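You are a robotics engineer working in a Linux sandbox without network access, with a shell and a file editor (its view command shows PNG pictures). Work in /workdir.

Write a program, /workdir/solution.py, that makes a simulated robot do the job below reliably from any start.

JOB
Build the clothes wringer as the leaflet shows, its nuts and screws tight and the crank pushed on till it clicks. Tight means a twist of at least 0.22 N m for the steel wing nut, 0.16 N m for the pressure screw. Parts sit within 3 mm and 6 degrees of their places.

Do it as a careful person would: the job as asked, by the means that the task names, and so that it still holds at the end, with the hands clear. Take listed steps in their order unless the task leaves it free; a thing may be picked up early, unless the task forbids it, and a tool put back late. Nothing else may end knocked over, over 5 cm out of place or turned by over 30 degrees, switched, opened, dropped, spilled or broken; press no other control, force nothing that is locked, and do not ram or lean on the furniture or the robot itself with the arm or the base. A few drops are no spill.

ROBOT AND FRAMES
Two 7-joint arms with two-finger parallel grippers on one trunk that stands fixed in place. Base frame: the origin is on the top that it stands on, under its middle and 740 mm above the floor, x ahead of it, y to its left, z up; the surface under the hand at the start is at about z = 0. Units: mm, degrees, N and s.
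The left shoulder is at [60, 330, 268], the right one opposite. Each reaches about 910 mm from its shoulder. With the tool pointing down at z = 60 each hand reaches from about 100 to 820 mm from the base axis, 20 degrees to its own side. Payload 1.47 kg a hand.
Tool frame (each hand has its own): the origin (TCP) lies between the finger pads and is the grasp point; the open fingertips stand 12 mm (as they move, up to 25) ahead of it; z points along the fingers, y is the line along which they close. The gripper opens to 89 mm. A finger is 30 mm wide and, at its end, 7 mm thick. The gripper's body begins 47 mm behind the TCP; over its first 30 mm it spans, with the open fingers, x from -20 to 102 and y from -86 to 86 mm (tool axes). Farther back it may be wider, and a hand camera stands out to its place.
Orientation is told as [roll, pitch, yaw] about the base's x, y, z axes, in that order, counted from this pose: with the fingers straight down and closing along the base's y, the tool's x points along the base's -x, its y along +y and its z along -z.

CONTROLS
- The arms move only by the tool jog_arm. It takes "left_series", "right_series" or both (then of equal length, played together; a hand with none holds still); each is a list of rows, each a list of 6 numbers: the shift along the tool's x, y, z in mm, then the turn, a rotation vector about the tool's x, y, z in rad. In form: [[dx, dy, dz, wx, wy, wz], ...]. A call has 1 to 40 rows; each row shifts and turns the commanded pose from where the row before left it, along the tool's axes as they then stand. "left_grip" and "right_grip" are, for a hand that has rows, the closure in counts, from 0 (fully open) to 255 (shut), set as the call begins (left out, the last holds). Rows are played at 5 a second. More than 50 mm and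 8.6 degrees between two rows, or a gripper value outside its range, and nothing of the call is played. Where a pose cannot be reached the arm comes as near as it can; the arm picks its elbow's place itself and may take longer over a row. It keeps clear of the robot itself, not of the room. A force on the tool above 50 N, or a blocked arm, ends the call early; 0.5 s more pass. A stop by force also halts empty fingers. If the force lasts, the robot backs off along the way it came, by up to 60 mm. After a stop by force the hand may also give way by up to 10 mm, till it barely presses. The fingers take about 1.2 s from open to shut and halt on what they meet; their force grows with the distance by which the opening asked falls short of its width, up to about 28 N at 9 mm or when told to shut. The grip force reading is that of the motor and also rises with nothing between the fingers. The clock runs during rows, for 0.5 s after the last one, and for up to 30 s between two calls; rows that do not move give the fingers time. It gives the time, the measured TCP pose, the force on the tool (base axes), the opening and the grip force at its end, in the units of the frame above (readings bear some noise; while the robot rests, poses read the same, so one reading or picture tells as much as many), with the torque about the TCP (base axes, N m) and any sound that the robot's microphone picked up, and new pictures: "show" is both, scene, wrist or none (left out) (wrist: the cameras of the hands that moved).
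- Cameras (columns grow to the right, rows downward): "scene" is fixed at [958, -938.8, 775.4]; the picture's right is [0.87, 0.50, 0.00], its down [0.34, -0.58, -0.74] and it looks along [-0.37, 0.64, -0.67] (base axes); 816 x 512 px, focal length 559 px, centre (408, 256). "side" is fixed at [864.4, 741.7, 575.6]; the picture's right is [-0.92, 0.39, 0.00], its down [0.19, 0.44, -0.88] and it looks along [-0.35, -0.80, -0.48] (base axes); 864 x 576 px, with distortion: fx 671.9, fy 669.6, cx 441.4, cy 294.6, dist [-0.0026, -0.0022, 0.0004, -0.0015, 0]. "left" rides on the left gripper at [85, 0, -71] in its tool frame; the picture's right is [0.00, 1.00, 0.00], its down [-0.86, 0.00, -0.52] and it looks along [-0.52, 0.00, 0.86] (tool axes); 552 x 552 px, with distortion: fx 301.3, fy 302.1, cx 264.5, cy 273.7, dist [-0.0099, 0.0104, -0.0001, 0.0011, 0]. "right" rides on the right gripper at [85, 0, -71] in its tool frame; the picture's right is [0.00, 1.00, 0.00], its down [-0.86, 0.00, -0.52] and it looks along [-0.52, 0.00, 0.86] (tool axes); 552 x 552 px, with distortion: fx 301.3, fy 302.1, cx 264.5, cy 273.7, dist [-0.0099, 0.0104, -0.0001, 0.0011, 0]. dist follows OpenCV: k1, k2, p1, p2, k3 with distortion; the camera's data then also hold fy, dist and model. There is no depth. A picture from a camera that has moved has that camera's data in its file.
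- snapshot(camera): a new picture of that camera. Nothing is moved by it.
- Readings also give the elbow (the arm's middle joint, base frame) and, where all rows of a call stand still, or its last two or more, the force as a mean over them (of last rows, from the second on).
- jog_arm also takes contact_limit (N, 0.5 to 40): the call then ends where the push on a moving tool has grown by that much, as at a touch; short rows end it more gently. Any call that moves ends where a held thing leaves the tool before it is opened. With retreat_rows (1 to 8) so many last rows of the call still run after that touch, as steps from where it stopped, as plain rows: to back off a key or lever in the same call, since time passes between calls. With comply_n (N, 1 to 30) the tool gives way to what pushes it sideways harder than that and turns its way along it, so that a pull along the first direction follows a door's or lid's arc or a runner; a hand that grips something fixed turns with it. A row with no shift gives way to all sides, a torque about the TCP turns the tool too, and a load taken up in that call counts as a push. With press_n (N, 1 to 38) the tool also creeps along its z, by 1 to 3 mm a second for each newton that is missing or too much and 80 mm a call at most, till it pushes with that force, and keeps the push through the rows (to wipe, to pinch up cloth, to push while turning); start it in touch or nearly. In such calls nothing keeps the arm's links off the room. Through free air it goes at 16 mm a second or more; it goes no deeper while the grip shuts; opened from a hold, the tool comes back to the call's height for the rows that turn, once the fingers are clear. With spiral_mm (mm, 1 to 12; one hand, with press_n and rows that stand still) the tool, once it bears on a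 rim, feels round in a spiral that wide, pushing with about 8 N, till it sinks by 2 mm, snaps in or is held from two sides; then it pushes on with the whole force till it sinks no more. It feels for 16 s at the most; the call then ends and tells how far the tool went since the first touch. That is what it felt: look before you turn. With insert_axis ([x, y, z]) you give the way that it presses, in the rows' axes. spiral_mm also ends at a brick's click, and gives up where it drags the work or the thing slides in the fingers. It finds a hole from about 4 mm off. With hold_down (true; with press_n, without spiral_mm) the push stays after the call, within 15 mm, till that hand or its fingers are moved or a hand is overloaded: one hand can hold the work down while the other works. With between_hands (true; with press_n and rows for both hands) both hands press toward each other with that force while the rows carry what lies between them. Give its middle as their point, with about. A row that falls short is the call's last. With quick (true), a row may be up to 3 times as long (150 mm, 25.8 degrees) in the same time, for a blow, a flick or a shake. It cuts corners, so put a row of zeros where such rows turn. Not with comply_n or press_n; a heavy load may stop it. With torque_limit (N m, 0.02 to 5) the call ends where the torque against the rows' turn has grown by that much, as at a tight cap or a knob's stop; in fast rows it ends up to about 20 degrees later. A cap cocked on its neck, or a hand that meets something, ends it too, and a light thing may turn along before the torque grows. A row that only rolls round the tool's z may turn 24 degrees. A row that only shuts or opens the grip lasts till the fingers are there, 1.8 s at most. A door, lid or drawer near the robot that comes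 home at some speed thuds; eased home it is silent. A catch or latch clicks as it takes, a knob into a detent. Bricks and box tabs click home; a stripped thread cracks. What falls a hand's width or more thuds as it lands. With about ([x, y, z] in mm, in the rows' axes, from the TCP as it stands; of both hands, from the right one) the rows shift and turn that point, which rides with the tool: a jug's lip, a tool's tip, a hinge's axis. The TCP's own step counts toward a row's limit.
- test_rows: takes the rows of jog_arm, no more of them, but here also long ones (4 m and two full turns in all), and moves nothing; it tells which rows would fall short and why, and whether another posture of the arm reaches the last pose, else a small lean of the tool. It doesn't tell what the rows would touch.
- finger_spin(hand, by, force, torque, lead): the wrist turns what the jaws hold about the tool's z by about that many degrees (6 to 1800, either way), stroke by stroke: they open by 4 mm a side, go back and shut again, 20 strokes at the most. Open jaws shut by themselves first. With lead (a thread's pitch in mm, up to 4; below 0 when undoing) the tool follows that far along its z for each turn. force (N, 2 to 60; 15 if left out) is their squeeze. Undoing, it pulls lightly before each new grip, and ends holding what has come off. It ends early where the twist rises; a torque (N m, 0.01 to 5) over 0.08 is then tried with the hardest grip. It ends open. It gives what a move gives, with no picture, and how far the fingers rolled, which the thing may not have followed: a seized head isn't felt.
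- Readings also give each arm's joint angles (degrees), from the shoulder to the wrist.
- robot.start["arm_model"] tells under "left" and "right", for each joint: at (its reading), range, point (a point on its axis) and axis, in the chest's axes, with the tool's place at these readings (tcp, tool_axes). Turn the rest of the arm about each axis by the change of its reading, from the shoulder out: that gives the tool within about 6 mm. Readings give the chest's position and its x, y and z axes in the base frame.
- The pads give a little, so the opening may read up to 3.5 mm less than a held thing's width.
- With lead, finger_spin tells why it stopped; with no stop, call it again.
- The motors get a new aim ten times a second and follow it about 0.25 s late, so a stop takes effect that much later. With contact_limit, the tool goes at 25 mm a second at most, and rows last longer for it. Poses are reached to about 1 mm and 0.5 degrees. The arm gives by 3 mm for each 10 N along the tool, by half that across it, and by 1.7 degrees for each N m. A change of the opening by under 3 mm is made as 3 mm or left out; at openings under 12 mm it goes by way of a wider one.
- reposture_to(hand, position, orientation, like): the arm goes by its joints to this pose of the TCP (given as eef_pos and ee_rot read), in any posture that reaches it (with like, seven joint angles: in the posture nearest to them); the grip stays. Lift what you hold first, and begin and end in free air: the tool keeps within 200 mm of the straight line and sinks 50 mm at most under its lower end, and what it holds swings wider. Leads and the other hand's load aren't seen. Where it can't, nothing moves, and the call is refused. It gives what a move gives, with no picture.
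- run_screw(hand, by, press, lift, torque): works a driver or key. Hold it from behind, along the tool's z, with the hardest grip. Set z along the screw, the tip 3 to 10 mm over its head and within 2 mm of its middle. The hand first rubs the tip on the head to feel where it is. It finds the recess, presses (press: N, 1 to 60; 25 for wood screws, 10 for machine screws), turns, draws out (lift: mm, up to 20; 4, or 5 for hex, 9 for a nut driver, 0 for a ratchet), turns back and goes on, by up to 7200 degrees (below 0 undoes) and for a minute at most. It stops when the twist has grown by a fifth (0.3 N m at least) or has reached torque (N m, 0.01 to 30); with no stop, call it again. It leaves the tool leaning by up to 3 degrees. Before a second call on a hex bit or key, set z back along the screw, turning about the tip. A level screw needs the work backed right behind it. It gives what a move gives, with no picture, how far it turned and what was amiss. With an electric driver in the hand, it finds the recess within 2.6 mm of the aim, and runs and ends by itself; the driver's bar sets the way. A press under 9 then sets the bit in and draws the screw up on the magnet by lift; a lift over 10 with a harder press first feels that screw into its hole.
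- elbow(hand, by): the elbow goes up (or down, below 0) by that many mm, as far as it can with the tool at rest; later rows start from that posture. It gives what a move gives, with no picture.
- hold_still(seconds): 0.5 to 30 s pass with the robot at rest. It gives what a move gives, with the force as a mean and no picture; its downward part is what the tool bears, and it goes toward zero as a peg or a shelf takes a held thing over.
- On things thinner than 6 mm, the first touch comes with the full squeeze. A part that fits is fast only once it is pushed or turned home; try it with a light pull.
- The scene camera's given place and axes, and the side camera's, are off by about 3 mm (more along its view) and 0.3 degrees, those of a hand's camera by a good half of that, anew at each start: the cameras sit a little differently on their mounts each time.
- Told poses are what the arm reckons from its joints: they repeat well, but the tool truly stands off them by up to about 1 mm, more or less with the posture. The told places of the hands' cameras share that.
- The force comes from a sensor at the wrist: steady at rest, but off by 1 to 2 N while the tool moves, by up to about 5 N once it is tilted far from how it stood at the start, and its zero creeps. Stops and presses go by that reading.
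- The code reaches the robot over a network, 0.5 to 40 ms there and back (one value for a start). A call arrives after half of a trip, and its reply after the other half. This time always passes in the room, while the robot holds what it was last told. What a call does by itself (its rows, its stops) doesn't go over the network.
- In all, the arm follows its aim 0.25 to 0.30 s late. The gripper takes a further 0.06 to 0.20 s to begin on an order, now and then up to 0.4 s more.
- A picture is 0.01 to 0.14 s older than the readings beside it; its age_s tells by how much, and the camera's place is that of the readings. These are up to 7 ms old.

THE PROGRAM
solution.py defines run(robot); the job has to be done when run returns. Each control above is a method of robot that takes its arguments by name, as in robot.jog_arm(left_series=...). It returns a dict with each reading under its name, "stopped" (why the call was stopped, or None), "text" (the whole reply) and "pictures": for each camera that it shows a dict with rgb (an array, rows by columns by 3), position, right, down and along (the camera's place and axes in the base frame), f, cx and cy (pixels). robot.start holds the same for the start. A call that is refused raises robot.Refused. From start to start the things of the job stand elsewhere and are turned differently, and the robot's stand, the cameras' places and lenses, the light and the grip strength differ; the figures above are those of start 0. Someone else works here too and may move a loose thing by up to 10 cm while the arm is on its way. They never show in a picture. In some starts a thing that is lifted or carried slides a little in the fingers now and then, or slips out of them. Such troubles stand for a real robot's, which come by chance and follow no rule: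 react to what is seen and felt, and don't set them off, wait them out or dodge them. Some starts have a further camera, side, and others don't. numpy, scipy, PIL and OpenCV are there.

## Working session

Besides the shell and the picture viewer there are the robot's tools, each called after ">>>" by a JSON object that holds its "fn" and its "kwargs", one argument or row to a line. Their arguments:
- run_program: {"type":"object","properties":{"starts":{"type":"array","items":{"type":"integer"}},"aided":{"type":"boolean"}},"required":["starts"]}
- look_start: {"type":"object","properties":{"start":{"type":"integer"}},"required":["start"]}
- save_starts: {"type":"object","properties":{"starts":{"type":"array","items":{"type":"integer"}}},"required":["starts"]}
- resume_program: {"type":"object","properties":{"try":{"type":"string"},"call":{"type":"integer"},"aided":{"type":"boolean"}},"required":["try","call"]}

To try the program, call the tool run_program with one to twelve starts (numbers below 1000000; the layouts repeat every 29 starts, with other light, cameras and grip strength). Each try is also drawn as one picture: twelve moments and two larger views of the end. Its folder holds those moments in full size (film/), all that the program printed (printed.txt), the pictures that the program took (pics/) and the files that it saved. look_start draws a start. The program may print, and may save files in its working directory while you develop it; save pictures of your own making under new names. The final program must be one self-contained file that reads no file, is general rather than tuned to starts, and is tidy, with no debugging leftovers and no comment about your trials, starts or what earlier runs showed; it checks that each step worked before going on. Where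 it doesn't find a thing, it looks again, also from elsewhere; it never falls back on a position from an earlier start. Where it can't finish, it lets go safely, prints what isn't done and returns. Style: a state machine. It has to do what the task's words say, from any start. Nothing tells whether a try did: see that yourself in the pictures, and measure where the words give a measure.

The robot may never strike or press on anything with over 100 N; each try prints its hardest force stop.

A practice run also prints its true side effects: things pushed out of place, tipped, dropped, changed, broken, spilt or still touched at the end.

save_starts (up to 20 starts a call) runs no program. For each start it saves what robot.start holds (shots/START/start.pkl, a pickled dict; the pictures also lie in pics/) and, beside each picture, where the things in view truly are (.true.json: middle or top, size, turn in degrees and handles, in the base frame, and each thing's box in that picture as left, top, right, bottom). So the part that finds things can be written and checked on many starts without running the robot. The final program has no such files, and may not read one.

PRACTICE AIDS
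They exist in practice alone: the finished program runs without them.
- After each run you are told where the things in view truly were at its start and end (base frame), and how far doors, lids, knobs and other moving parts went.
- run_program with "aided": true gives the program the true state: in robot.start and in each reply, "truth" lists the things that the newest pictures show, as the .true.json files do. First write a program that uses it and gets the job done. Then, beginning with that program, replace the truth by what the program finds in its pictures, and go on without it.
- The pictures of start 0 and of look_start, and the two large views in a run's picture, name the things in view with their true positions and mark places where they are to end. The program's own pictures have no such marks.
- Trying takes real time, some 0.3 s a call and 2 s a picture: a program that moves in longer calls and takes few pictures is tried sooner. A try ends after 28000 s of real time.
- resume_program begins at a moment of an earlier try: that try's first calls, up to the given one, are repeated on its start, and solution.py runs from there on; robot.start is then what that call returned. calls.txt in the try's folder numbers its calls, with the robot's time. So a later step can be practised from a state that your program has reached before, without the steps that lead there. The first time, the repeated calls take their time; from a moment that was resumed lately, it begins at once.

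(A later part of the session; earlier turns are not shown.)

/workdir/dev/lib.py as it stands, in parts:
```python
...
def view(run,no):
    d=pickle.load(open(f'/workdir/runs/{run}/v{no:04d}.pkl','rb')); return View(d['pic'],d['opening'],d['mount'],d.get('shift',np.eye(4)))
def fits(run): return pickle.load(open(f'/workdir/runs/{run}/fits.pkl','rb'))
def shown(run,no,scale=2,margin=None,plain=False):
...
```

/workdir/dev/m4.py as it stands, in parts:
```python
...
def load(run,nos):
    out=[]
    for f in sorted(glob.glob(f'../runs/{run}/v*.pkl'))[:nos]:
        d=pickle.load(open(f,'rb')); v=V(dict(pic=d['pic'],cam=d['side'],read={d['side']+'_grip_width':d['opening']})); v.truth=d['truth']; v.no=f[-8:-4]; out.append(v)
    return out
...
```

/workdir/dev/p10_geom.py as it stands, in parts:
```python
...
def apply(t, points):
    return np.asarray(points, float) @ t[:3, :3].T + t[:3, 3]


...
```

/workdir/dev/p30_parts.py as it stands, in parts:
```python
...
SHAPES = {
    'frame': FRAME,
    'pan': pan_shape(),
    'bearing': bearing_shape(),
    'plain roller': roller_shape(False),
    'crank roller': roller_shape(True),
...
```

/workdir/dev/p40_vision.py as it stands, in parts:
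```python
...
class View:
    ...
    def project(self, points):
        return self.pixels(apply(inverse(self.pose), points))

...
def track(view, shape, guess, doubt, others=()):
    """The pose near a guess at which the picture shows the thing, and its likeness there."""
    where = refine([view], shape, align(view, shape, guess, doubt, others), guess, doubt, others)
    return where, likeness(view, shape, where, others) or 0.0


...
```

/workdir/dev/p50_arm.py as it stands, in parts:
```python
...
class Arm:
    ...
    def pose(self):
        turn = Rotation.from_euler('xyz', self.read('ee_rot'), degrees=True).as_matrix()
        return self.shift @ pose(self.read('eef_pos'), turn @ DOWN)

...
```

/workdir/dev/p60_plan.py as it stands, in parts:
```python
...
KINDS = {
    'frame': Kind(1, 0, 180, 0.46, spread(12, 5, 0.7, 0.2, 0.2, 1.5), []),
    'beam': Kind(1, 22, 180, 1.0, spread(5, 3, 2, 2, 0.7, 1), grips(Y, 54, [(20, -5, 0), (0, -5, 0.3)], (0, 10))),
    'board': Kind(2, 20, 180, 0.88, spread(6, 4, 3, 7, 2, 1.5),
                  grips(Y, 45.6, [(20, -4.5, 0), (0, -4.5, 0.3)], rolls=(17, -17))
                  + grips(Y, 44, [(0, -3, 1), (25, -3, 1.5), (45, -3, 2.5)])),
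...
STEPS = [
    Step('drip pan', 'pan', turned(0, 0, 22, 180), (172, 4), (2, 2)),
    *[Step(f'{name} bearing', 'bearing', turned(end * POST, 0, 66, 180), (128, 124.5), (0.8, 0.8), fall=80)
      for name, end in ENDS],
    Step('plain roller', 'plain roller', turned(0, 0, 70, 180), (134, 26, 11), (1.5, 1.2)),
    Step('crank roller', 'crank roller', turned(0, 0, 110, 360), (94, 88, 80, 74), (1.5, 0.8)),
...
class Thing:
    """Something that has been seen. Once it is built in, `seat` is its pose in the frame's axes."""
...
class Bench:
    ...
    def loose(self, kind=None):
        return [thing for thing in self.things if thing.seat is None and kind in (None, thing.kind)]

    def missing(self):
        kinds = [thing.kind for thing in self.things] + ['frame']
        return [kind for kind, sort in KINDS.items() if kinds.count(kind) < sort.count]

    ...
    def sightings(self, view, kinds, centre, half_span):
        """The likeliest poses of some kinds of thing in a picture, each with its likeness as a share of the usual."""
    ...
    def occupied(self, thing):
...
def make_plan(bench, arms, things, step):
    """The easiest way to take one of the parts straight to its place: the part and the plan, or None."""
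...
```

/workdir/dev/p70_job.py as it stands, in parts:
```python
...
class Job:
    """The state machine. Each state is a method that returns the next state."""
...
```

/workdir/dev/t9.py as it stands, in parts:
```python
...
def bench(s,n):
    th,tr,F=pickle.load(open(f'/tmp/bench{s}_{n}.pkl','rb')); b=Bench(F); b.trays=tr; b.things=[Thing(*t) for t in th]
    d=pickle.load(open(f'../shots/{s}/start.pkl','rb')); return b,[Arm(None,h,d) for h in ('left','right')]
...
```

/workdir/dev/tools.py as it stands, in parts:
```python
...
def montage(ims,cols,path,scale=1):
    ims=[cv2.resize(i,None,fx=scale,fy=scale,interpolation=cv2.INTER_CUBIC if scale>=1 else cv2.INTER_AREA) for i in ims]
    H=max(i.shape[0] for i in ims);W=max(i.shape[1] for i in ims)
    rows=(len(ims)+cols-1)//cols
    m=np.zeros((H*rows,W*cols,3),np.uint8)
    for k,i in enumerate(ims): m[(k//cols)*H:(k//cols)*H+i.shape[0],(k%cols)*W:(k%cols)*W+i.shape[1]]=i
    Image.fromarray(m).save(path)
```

```bash
cd /workdir/runs; grep -vE 'CONTACT|^    fit' 012_start7/log.txt | cut -c1-150 | awk '/choose: right saddle/{f=1} f' | sed -E 's/ want \[[^]]*\]//' | head -140
```

```text
[123 t=233 r=849] choose: right saddle 
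[123 t=233 r=849] approach: right saddle ('right', array([ 0.  , 15.  , 16.45]), np.float64(0.0), 47.0, 12.0, True, 0)
    TRUTH saddle in frame [-358.8  -42.6   18.8] yaw 89.0 tilt 0 minus mine [-0.7 -0.9 -1.3] frame err [ 0.7 -1.2] 91.9
[127 t=239 r=870] take: right saddle 
[130 t=244 r=887] carry: right saddle (32.8, array([ 0.  ,  0.  ,  0.3 ,  0.  , -0.01,  0.  ]))
          t251 h 66.0/66.1 off [-0.7 -0.1 -0. ] F [0.1 0.  0.1] T [ 0.03  0.02 -0.  ] 
          t252 h 65.1/64.9 off [ 0.8  0.3 -0. ] F [0.  0.1 0. ] T [ 0.01  0.01 -0.  ] 
          t254 h 63.9/63.7 off [-0.7 -0.1 -0. ] F [-0.1 -0.1 -0.1] T [ 0.02  0.01 -0.  ] 
[137 t=254 r=925] insert: right saddle 
     STOP t256 h 55.5/55.5 off [-0.2 -0.7 -0. ] F [-1.5  0.3  3.8] T [-0.04 -0.01  0.01] 
          t258 h 54.2/54.3 off [-0.2 -0.7 -0. ] F [-0.4 -0.3  0. ] T [0.01 0.04 0.01] 
          t259 h 53.9/53.3 off [-0.2 -0.7 -0. ] F [-1.4 -1.9  0.7] T [-0.09  0.01  0.03] 
          t262 h 12.7/12.0 off [-0.3 -0.6 -0. ] F [-1.4 -2.6  1.3] T [-0.06  0.06  0.04] 
[141 t=262 r=965] let_go: right saddle 
[143 t=265 r=975] check: right saddle 
    TRUTH saddle in frame [-118.1    0.5  136.5] yaw 92.0 tilt 1 minus mine [-0.5 -0.1  0.2] frame err [ 0.7 -1.2] 91.9
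[146 t=269 r=991] choose: left saddle 
[146 t=269 r=991] approach: left saddle ('right', array([ 0.  , 20.08, 19.13]), np.float64(1.0), 47.0, 0.0, True, 0)
    TRUTH saddle in frame [-342.4   56.9   18.6] yaw -19.0 tilt 0 minus mine [-0.2  0.2 -0.9] frame err [ 0.7 -1.2] 91.9
[150 t=276 r=1017] take: left saddle 
[153 t=282 r=1040] carry: left saddle (32.8, array([-0.2 , -0.1 ,  0.4 ,  0.  , -0.01,  0.  ]))
          t290 h 66.5/66.1 off [-1.2 -1.8 -0. ] F [-0. -0.  0.] T [ 0.06 -0.01  0.01] 
          t291 h 65.2/64.9 off [-0.8 -0.6 -0. ] F [-0.1 -0.   0.1] T [ 0.02 -0.01  0.01] 
          t292 h 63.7/63.7 off [ 0.5 -0.2 -0. ] F [-0.1  0.1 -0.1] T [-0.   -0.04  0.01] 
[160 t=292 r=1087] insert: left saddle 
     STOP t294 h 59.5/59.4 off [-0.1  0.3 -0. ] F [-0.1  0.5  0. ] T [ 0.05 -0.   -0.  ] 
          t295 h 58.3/58.3 off [-0.3  0.4 -0. ] F [0.1 0.4 0.1] T [ 0.03  0.03 -0.01] 
     STOP t297 h 57.2/57.2 off [-0.1  0.4 -0. ] F [-0.2  0.2  0.4] T [ 0.03  0.03 -0.01] 
          t298 h 57.2/56.0 off [-0.1  0.4 -0. ] F [-0.7  0.5  2. ] T [ 0.    0.08 -0.02] 
[164 t=298 r=1115] try_beside: left saddle 
          t299 h 61.7/61.7 off [ 0.3  0.2 -0. ] F [-0.   0.2  0.1] T [-0.01  0.03 -0.02] 
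          t301 h 61.7/61.6 off [-0.9 -0.1 -0. ] F [ 0.  -0.   0.2] T [ 0.04 -0.02 -0.  ] 
          t302 h 60.7/60.4 off [-1.  -0.2 -0. ] F [-0.  -0.1  0. ] T [ 0.06 -0.03  0.01] 
          t303 h 60.0/59.2 off [-0.8 -0.1 -0. ] F [0.1 0.3 0.7] T [ 0.03 -0.02  0.01] 
[169 t=303 r=1137] insert: left saddle 
     STOP t304 h 59.0/58.5 off [-1.1  0.1 -0. ] F [-0.2  0.8  0.1] T [ 0.05 -0.   -0.01] 
          t305 h 59.0/57.8 off [-0.9  0.1 -0. ] F [0.1 2.6 0.5] T [ 0.08 -0.    0.03] 
          t307 h 55.1/53.8 off [-0.9  0.3 -0. ] F [0.4 1.8 1.1] T [-0.   -0.03  0.03] 
     STOP t308 h 48.8/48.7 off [-1.1  0.3 -0. ] F [ 1.3 -0.8 -0.5] T [0.02 0.02 0.03] 
          t309 h 48.6/47.6 off [-1.   0.3 -0. ] F [0.2 0.3 0.9] T [-0.01 -0.01  0.03] 
     STOP t310 h 47.6/47.6 off [-1.2  0.2 -0. ] F [ 0.4 -0.1  0. ] T [ 0.01 -0.   -0.01] 
          t312 h 46.6/46.4 off [-1.2  0.1 -0. ] F [ 0.1 -0.   0.1] T [0. 0. 0.] 
          t314 h 5.2/4.9 off [-0.8  0.3 -0. ] F [ 0.   0.1 -0. ] T [ 0.05 -0.01 -0.  ] 
     STOP t316 h 3.0/2.9 off [-0.7  0.5 -0. ] F [ 1.2 -0.7 -0.6] T [ 0.03  0.01 -0.01] 
          t317 h 3.6/1.8 off [-0.8  0.5 -0. ] F [ 2.2 -0.9  1.1] T [-0.03 -0.04  0.02] 
     STOP t318 h 2.2/1.7 off [-0.4  0.1 -0. ] F [ 0.5 -0.4  0.9] T [-0.   -0.05  0.02] 
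          t320 h 2.1/1.0 off [-0.3 -0.  -0. ] F [0.2 2.6 2.6] T [ 0.04 -0.03 -0.03] 
[181 t=320 r=1221] let_go: left saddle 
[183 t=323 r=1230] check: left saddle 
    TRUTH saddle in frame [118.    0.5 137.3] yaw -88.0 tilt 4 minus mine [-0.5  0.   1. ] frame err [ 0.7 -1.2] 91.9
[184 t=323 r=1232] choose: right spring 
[184 t=323 r=1239] approach: right spring ('right', array([ 0.  ,  0.  , 42.46]), 0.0, 31.5, 32.0, True, 0)
    TRUTH spring in frame [  -3.  -144.6   16.6] yaw 93.0 tilt 0 minus mine [ 1.  -1.1 12.4] frame err [ 0.7 -1.2] 91.9
[188 t=334 r=1272] take: right spring 
[191 t=339 r=1292] carry: right spring (17.6, array([ 0.  , -0.3 ,  0.4 ,  0.04,  0.  , -0.01]))
          t345 h 53.8/52.1 off [ 0.3 -1.3 -0. ] F [-0.1 -0.4 -0. ] T [ 0.07  0.01 -0.01] 
          t346 h 52.1/50.9 off [-0.5  0.2 -0. ] F [-0.2 -0.3 -0.1] T [ 0.07 -0.   -0.01] 
          t348 h 50.8/49.7 off [-0.  -0.2 -0. ] F [-0.1 -0.2 -0.3] T [ 0.05 -0.01  0.  ] 
[198 t=348 r=1328] insert: right spring 
          t350 h 45.0/43.7 off [ 0.4  0.3 -0. ] F [ 0.1 -0.2 -0.1] T [0.07 0.03 0.  ] 
     STOP t351 h 41.0/40.9 off [ 0.2  0.4 -0. ] F [-0.3  0.1  0.9] T [0.02 0.03 0.  ] 
          t352 h 41.0/39.8 off [ 0.3  0.4 -0. ] F [-0.8 -0.3  2.5] T [0.03 0.04 0.  ] 
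[201 t=352 r=1342] try_beside: right spring 
          t353 h 45.3/45.5 off [-0.3 -0.5 -0. ] F [-0.  -0.3 -0. ] T [0.04 0.05 0.  ] 
          t355 h 46.0/45.4 off [-1.1 -0.2 -0. ] F [ 0.1 -0.3 -0. ] T [0.07 0.04 0.  ] 
          t356 h 44.7/44.2 off [-1.2 -0.1 -0. ] F [-0.1 -0.3  0. ] T [0.03 0.01 0.  ] 
          t357 h 42.7/43.0 off [-1.2 -0.2 -0. ] F [-0.1 -0.3 -0. ] T [ 0.07  0.01 -0.01] 
[206 t=357 r=1357] insert: right spring 
     STOP t358 h 39.0/39.1 off [-1.9  0.  -0. ] F [-0.9 -0.7 -0.2] T [ 0.1   0.05 -0.01] 
          t359 h 39.6/37.8 off [-1.5  0.1 -0. ] F [-3.6 -0.1  3. ] T [ 0.07  0.18 -0.01] 
[208 t=359 r=1365] try_beside: right spring 
          t361 h 44.4/44.1 off [-0.5 -0.4 -0. ] F [-0.3 -0.2 -0.1] T [ 0.05 -0.    0.01] 
          t362 h 44.3/44.0 off [-0.5 -0.4 -0. ] F [-0.2 -0.2 -0.1] T [ 0.02 -0.03  0.01] 
          t363 h 43.2/42.8 off [-1.8 -0.5 -0. ] F [-0.1 -0.3 -0.2] T [0.05 0.02 0.  ] 
          t364 h 42.1/41.6 off [-1.8 -0.9 -0. ] F [ 0.  -0.3 -0.1] T [ 0.07  0.02 -0.01] 
[212 t=364 r=1378] insert: right spring 
          t366 h 32.5/32.0 off [-2.7 -0.6 -0. ] F [-4.2  0.2  2.2] T [ 0.05  0.13 -0.01] 
[213 t=366 r=1384] let_go: right spring 
[215 t=369 r=1392] check: right spring 
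    TRUTH spring in frame [-118.     2.5  150.5] yaw 103.0 tilt 3 minus mine [-2.5 -0.1 14.2] frame err [ 0.7 -1.2] 91.9
[216 t=369 r=1394] choose: left spring 
[216 t=369 r=1398] approach: left spring ('right', array([ 0.  ,  0.  , 42.46]), 0.0, 31.5, 32.0, True, 0)
Setback: the spring is no longer where it was
[222 t=380 r=1422] recover: left spring 
[225 t=384 r=1433] search: left spring 
[227 t=386 r=1439] choose: left spring 
[227 t=386 r=1439] search: left spring 
[229 t=388 r=1445] choose: left spring 
[229 t=388 r=1445] search: left spring 
[231 t=392 r=1457] choose: left spring 
[231 t=392 r=1457] search: left spring 
[236 t=400 r=1482] choose: left spring 
[236 t=400 r=1482] search: left spring 
[239 t=408 r=1502] choose: left spring 
[239 t=408 r=1502] search: left spring 
[241 t=412 r=1513] choose: left spring 
[241 t=412 r=1513] search: left spring 
[243 t=414 r=1521] choose: left spring 
[243 t=414 r=1522] search: left spring 
[245 t=421 r=1539] choose: left spring 
[245 t=421 r=1539] search: left spring 
[248 t=428 r=1561] choose: left spring 
[248 t=428 r=1562] search: left spring 
[251 t=437 r=1586] choose: left spring 
[251 t=437 r=1587] search: left spring 
No spring is to be found that can be taken.
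[251 t=437 r=1587] finish: left spring 
Not done: left spring, pressure bar, top beam
END ('finish', 'left spring') calls 252 t 442.3 real 1599
```

```bash
cd /workdir/dev; cat lib.py | head -40; cat show.py; python - <<'E'
import pickle,numpy as np
np.set_printoptions(precision=2,suppress=True)
for r,n in (('012_start7',198),('012_start0',239),('012_start0',265)):
    d=pickle.load(open(f'/workdir/runs/{r}/s{n:04d}.pkl','rb'))
    p=d['job']['plan'][2]; print(r,p['goal'][:3],p['grip']['pose'][:3], d['arms']['right']['load'][1][:3])
E
```

```text
import glob,pickle,time,os
for _f in sorted(glob.glob('/workdir/dev/p[0-9][0-9]_*.py')): exec(compile(open(_f).read(),_f,'exec'))
from tools import montage
def mk(shot,mount=np.eye(4)): return View(shot['pic'],shot['read'][shot['cam']+'_grip_width'],mount,np.eye(4))
def draw(v,items,scale=2,margin=None,others=()):
    im=cv2.resize(v.rgb.clip(0,255).astype(np.uint8),None,fx=scale,fy=scale,interpolation=cv2.INTER_CUBIC); al=[]
    for k,(sh,T) in enumerate(items):
        P,_=v.edges(sh,T,others); uv=v.project(apply(T,P)); al.append(uv)
        for u in uv: cv2.circle(im,tuple(((u+.5)*scale*8-4).round().astype(int)),8,[(255,0,255),(0,255,255),(255,255,0)][k%3],-1,cv2.LINE_AA,3)
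    al=np.vstack(al) if al else []
    if len(al) and margin is not None:
        a=np.maximum((al.min(0)-margin)*scale,0).astype(int); b=((al.max(0)+margin)*scale).astype(int); im=im[a[1]:b[1],a[0]:b[0]]
    return im
np.set_printoptions(precision=2,suppress=True,linewidth=160)
def view(run,no):
    d=pickle.load(open(f'/workdir/runs/{run}/v{no:04d}.pkl','rb')); return View(d['pic'],d['opening'],d['mount'],d.get('shift',np.eye(4)))
def fits(run): return pickle.load(open(f'/workdir/runs/{run}/fits.pkl','rb'))
def shown(run,no,scale=2,margin=None,plain=False):
    v=view(run,no); im=cv2.resize(v.rgb.clip(0,255).astype(np.uint8),None,fx=scale,fy=scale,interpolation=cv2.INTER_CUBIC); al=[]
    for k,f in enumerate([f for f in fits(run) if f['no']==no and f['kind'] in SHAPES]):
        P,_=v.edges(SHAPES[f['kind']],f['where'],[(SHAPES[a],b) for a,b in f['others'] if a in SHAPES]); uv=v.project(apply(f['where'],P))
        if f['kind']!='frame' or not al: al.append(uv)
        if not plain:
          for u in uv: cv2.circle(im,tuple(((u+.5)*scale*8-4).round().astype(int)),8,[(255,0,255),(0,255,255),(255,255,0)][k%3],-1,cv2.LINE_AA,3)
    al=np.vstack(al) if al else []
    if len(al) and margin is not None:
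        a=np.maximum((al.min(0)-margin)*scale,0).astype(int); b=((al.max(0)+margin)*scale).astype(int); im=im[a[1]:b[1],a[0]:b[0]]
    cv2.putText(im,f'{run[4:]} {no}',(3,14),0,.5,(255,255,0),1)
    return im
from lib import *
import argparse
a=argparse.ArgumentParser(); a.add_argument('items',nargs='+'); a.add_argument('-s',type=float,default=1); a.add_argument('-m',type=float); a.add_argument('-c',type=int,default=3); a.add_argument('-p',action='store_true'); a=a.parse_args()
ims=[]
for it in a.items:
    r,ns=it.split(':')
    for n in ns.split(','): ims.append(shown(r,int(n),a.s,a.m,a.p))
montage(ims,a.c,'/workdir/pics/m.png')
012_start7 [[  -0.     1.     0.  -118. ]
 [  -1.    -0.     0.     0. ]
 [   0.     0.     1.   136.3]] [[ 1.    0.    0.    0.  ]
 [ 0.   -1.    0.    0.  ]
 [ 0.    0.   -1.   42.46]] [[ 0.99 -0.01 -0.17 -6.36]
 [ 0.   -1.    0.05 -0.41]
 [-0.17 -0.05 -0.98 52.37]]
012_start0 [[  -0.     1.     0.  -118. ]
 [  -1.    -0.     0.     0. ]
 [   0.     0.     1.   136.3]] [[ 1.    0.    0.    0.  ]
 [ 0.   -1.    0.    0.  ]
 [ 0.    0.   -1.   42.46]] [[ 0.99  0.   -0.14 -5.02]
 [-0.   -1.   -0.02  0.41]
 [-0.14  0.02 -0.99 50.  ]]
012_start0 [[ -0.    1.    0.  118. ]
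 [ -1.   -0.    0.    0. ]
 [  0.    0.    1.  136.3]] [[ 1.    0.    0.    0.  ]
 [ 0.   -1.    0.    0.  ]
 [ 0.    0.   -1.   42.46]] [[ 1.   -0.   -0.08 -2.12]
 [ 0.   -1.    0.04  0.49]
 [-0.08 -0.04 -1.   45.87]]
```

```bash
cd /workdir/runs; grep -E '^    fit' 012_start7/log.txt | tail -12; ls 012_start7 | grep '^v' | tail -22 | tr '\n' ' '
```

```text
    fit v188 spring d [-0.15 -0.35 -0.59 -1.11  0.4   0.  ] like 0.56
    fit v193 spring d [-0.54  0.36  0.55  0.04 -0.41 -0.  ] like 0.43
    fit v193 spring d [-2.56  0.1  -5.89  0.38 -7.91 -0.02] like 0.61
    fit v193 frame d [ 0.05  0.29  0.15 -0.05  0.01 -0.03] like 0.51
    fit v195 spring d [-0.67  0.19  0.3   0.05  0.13  0.  ] like 0.69
    fit v195 spring d [-3.06  0.29 -2.71  2.43 -2.02  0.  ] like 0.80
    fit v195 frame d [ 0.13  0.02 -0.04  0.02  0.01  0.03] like 0.58
    fit v203 spring d [-0.43 -0.01  0.09  0.    0.25  0.  ] like 0.78
    fit v203 spring d [-1.68 -0.02 -1.21  0.37 -0.05  0.  ] like 0.71
    fit v216 spring d [-1.17 -0.45  2.11  0.43 -0.84 -0.  ] like 0.88
    fit v220 spring d [-0.62 -0.41 -1.04 -0.11  0.7   0.  ] like 0.70
    fit v222 spring d [-0.62 -0.42 -0.99 -0.1   0.95  0.  ] like 0.15
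v0155.pkl v0157.pkl v0166.pkl v0184.pkl v0186.pkl v0188.pkl v0193.pkl v0195.pkl v0203.pkl v0216.pkl v0220.pkl v0222.pkl v0227.pkl v0229.pkl v0231.pkl v0236.pkl v0239.pkl v0241.pkl v0243.pkl v0245.pkl v0248.pkl v0251.pkl 
```

```bash
cd /workdir/dev; python show.py 012_start7:193,195,203,220,222,227 -s 3 -m 35
```

```text
(no output)
```

View /workdir/pics/m.png

```text
read_image /workdir/pics/m.png failed: ret.returncode=1, ret.stderr=b'convert: the picture is 4968x3312 pixels; each side may be at most 4096\n'
```

```bash
cd /workdir/dev; cat > crop.py <<'E'
from lib import *
import argparse
# crop.py RUN:no,no [-s scale] [-w half] [-k kind] [-p]  : crop about the last fit of a kind
a=argparse.ArgumentParser(); a.add_argument('items',nargs='+'); a.add_argument('-s',type=float,default=3); a.add_argument('-w',type=int,default=60); a.add_argument('-c',type=int,default=3); a.add_argument('-p',action='store_true'); a.add_argument('-k'); a=a.parse_args()
ims=[]
for it in a.items:
    r,ns=it.split(':'); F=fits(r)
    for n in map(int,ns.split(',')):
        v=view(r,n); f=[f for f in F if f['no']<=n and f['kind']!='frame' and (not a.k or f['kind']==a.k)][-1]
        sh=SHAPES[f['kind']]; c=v.project(apply(f['where'],(sh.low+sh.high)/2)); im=shown(r,n,a.s,None,a.p)
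        im=cv2.copyMakeBorder(im,*[int(a.w*a.s)]*4,cv2.BORDER_CONSTANT); x,y=(np.clip(c,0,551)*a.s).astype(int); im=im[y:y+int(2*a.w*a.s),x:x+int(2*a.w*a.s)].copy()
        cv2.putText(im,f'{r[4:]} {n}',(3,14),0,.5,(255,255,0),1); ims.append(im)
montage(ims,a.c,'/workdir/pics/m.png')
E
python crop.py 012_start7:193,195,203,220,222,227 -s 3 -w 65
```

```text
(no output)
```

View /workdir/pics/m.png

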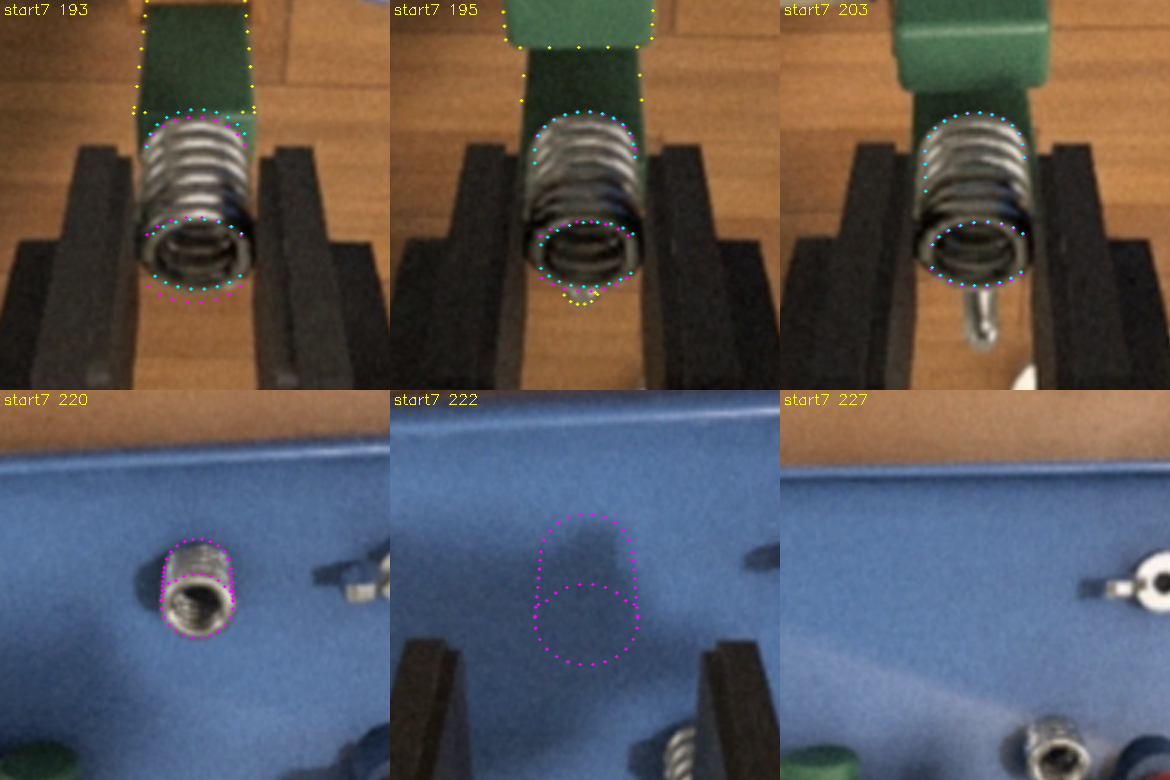

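```bash
cd /workdir/runs; python - <<'E'
import re,glob
for f in sorted(glob.glob('012_start*/log.txt')):
    L=[l for l in open(f)]; st=None; prev=None; out=[]
    for l in L:
        m=re.match(r'\[\d+ .*?\] (\w+):',l)
        if m: st=m.group(1)
        m=re.match(r'    fit v(\d+) (.*) d \[(.*)\] like (.*)',l)
        if m and st in('carry','try_beside') and m.group(2)!='frame':
            cur=(m.group(1),m.group(2),m.group(3),float(m.group(4)))
            if prev and prev[0]==cur[0]:
                if cur[3]>prev[3]+0.05: print(f[4:-8],st,cur[0],cur[1],prev[3],cur[3],cur[2], '<<<' if cur[3]>prev[3]+0.1 else '')
                prev=None
            else: prev=cur
E
cd /workdir/dev; cat > st.py <<'E'
from lib import *
def _unplain(o,m):
    if isinstance(o, dict) and '__cls' in o:
        if id(o) not in m:
            x = object.__new__(globals()[o['__cls']]); m[id(o)] = x
            vars(x).update({k: _unplain(v,m) for k, v in o.items() if k != '__cls'})
        return m[id(o)]
    if isinstance(o, dict): return {k: _unplain(v,m) for k, v in o.items()}
    if isinstance(o, (list, tuple)): return type(o)(_unplain(v,m) for v in o)
    return o
def state(run,n):
    raw=pickle.load(open(f'/workdir/runs/{run}/s{n:04d}.pkl','rb')); d=_unplain(raw,{})
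    class R: start=d['readings']; Refused=KeyError
    job=Job(R)
    for k, v in d['job'].items():
        if isinstance(v, tuple) and v and isinstance(v[0], str) and v[0] in ('Plan', 'Way'):
            o = object.__new__(globals()[v[0]]); vars(o).update(v[2], arm=getattr(job, v[1])); v = o
        setattr(job, k, v)
    job.todo = [s for s in STEPS if s.name in d['todo']]
    for a in job.arms:
        vars(a).update(d['arms'][a.side]); a.load = a.load and (SHAPES[a.load[0]], a.load[1])
    return job
E
python - <<'E'
from st import *
for n in (227,251):
    j=state('012_start7',n); print([(t.kind,t.pose[:3,3].round(0)) for t in j.bench.loose() if t.kind in('spring','nut','screw','crank')], j.bench.missing(), j.bench.trays[0][:3,3])
E
```

```text
start0 carry 115 plain roller 0.73 0.79 -0.38  0.   -0.06 -0.   -0.08  0.02 
start0 carry 160 saddle 0.58 0.64 -0.34  0.12 -0.56  2.47  0.13  0.09 
start0 carry 162 saddle 0.58 0.64 -0.01  0.35  0.22  3.13  0.28  0.08 
start0 carry 234 spring 0.47 0.64 -2.32 -0.16 -3.25 -0.73 -5.3  -0.03 <<<
start0 carry 236 spring 0.64 0.78 -2.72 -0.19 -4.13 -0.46 -3.03 -0.   <<<
start0 carry 260 spring 0.47 0.61 -1.88 -0.54 -3.22  2.02 -4.62  0.   <<<
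start1 carry 35 pan 0.49 0.62 -0.23 -0.13 -1.81  0.27  0.71  0.06 <<<
start1 carry 188 spring 0.51 0.64 -3.75 -0.11 -3.47  0.67 -4.83  0.   <<<
start1 carry 190 spring 0.68 0.75 -1.9  -0.11 -2.98 -0.67 -5.4   0.01 
start1 carry 207 spring 0.39 0.72 -3.06 -0.3  -6.16 -1.14 -7.8   0.01 <<<
start15 try_beside 171 screw -1.0 0.2  0.07 -0.21  3.56  0.77  0.32 -0.02 <<<
start15 carry 178 screw 0.31 0.4  2.75 -0.49 -1.13 -1.04 -4.99 -0.   
start15 try_beside 194 screw -1.0 0.21 -0.29 -0.04  2.79 -0.82  0.3   0.   <<<
start15 carry 201 screw 0.34 0.46  2.99  0.1  -0.21 -0.03 -4.09 -0.   <<<
start23 carry 125 beam 0.65 0.77 -0.18 -0.   -3.17 -0.26  2.58  0.03 <<<
start23 carry 380 nut 0.11 0.25  0.38  0.29  0.55 -0.23  0.97 -0.02 <<<
start26 carry 102 crank roller 0.6 0.69  0.07  0.72 -0.51  0.   -0.28 -0.28 
start5 carry 134 crank 0.51 0.57 -0.12  0.06 -0.08 -0.14  1.24  0.07 
start7 carry 84 plain roller 0.65 0.83 -0.92  0.12 -4.19 -0.    1.95 -0.11 <<<
start7 carry 132 saddle 0.52 0.61  0.09 -0.75 -1.28  5.11  0.35 -0.01 
start7 carry 155 saddle 0.47 0.63  0.17  0.67 -1.49  3.28  4.27 -0.55 <<<
start7 carry 193 spring 0.43 0.61 -2.56  0.1  -5.89  0.38 -7.91 -0.02 <<<
start7 carry 195 spring 0.69 0.8 -3.06  0.29 -2.71  2.43 -2.02  0.   <<<
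start8 carry 56 bearing 0.26 0.36  0.14  0.84 -2.21  3.77 -0.35  0.16 
start8 carry 79 plain roller 0.73 0.85 -0.1   0.12 -3.01 -0.    2.81  0.07 <<<
start8 carry 134 crank 0.56 0.7 -0.06 -0.44 -0.15 -0.94  1.13  0.94 <<<
[('crank', array([602., -62.,  15.])), ('screw', array([ 602., -161.,    3.])), ('screw', array([ 606., -219.,    4.])), ('nut', array([ 661., -158.,    4.])), ('nut', array([ 664., -218.,    4.]))] ['spring'] [ 628.38 -108.53    0.  ]
[('crank', array([602., -62.,  15.])), ('screw', array([ 602., -161.,    3.])), ('screw', array([ 606., -219.,    4.])), ('nut', array([ 661., -158.,    4.])), ('nut', array([ 664., -218.,    4.])), ('spring', array([ 400., -261.,    4.]))] [] [ 628.38 -108.53    0.  ]
```

```bash
cd /workdir/dev; python - <<'E'
from st import *
j=state('012_start7',227); b=j.bench
for n,c in ((227,(660,-100)),(229,(625,-110)),(241,(660,-100)),(243,(625,-110)),(239,(350,-110)),(251,(350,-110))):
    v=view('012_start7',n)
    S=b.sightings(v,['spring'],c,190)
    print(n,[(round(l,2),t.pose[:3,3].round(0),b.occupied(t)) for l,t in S])
    t=Thing('spring',pose((612,-131,4))); print('  true',track(v,t.shape,t.pose,KINDS['spring'].doubt)[1], b.occupied(t))
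j=state('012_start7',251); b=j.bench; b.things.pop(); b.things.append(t); print(make_plan(b,j.arms,[t],j.todo[0]))
E
python show.py 012_start7:227,229,239,251 -c 4 -s 0.8
```

```text
227 [(0.93, array([ 663., -155.,    4.]), True), (0.68, array([ 667., -212.,    4.]), True), (0.47, array([ 629., -290.,    5.]), False), (0.21, array([748.,  27.,   4.]), False), (0.52, array([738., -37.,   4.]), False), (0.43, array([ 758., -173.,    4.]), False)]
  true 0.5393789955562045 False
229 [(0.79, array([ 661., -154.,    4.]), True), (0.62, array([ 614., -129.,    4.]), False), (0.4, array([ 626., -291.,    4.]), False), (0.64, array([ 663., -212.,    4.]), True), (0.45, array([733., -13.,   4.]), False), (0.25, array([ 733., -234.,    5.]), False)]
  true 0.39988953695770074 False
241 [(0.83, array([ 661., -153.,    4.]), True), (0.86, array([ 612., -131.,    4.]), False), (0.39, array([ 625., -289.,    4.]), False), (0.57, array([ 588., -239.,    4.]), False), (0.46, array([ 663., -209.,    3.]), True), (0.6, array([606., -97.,   4.]), False)]
  true 0.5355665870110262 False
243 [(0.7, array([ 613., -128.,    4.]), False), (0.58, array([ 590., -225.,    4.]), False), (0.45, array([ 622., -290.,    4.]), False), (0.37, array([ 661., -203.,    4.]), True), (0.34, array([ 603., -200.,    4.]), False), (0.28, array([ 746., -178.,    4.]), False)]
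  true 0.4296691515970863 False
239 [(0.7, array([187., -82.,   4.]), False), (0.62, array([285.,  26.,   4.]), False), (0.94, array([218., -59.,   4.]), False), (0.58, array([235.,   7.,   4.]), False), (0.0, array([396.,  16.,   4.]), True), (0.58, array([285., -77.,   4.]), False)]
  true 0.49902056095821073 False
251 [(1.25, array([ 400., -261.,    4.]), False), (1.13, array([390.,  31.,   4.]), False), (0.93, array([188., -18.,   4.]), False), (0.67, array([208., -24.,   4.]), False), (0.82, array([175., -84.,   4.]), False), (0.0, array([416.,  31.,   4.]), False)]
  true 0.0 False
(Thing(kind='spring', pose=array([[   1.,    0.,    0.,  612.],
       [   0.,    1.,    0., -131.],
       [   0.,    0.,    1.,    4.],
       [   0.,    0.,    0.,    1.]]), seat=None), Plan(arm=<lib.Arm object at 0x7eff33048b00>, grip=Grip(pose=array([[ 0.  ,  1.  ,  0.  ,  0.  ],
       [ 1.  ,  0.  ,  0.  ,  0.  ],
       [ 0.  ,  0.  , -1.  , 42.46],
       [ 0.  ,  0.  ,  0.  ,  1.  ]]), width=17.5, cost=0.0), opening=31.5, goal=array([[ -1. ,  -0. ,   0. , 118. ],
       [  0. ,  -1. ,   0. ,   0. ],
       [  0. ,   0. ,   1. , 136.3],
       [  0. ,   0. ,   0. ,   1. ]]), release=32.0))
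```

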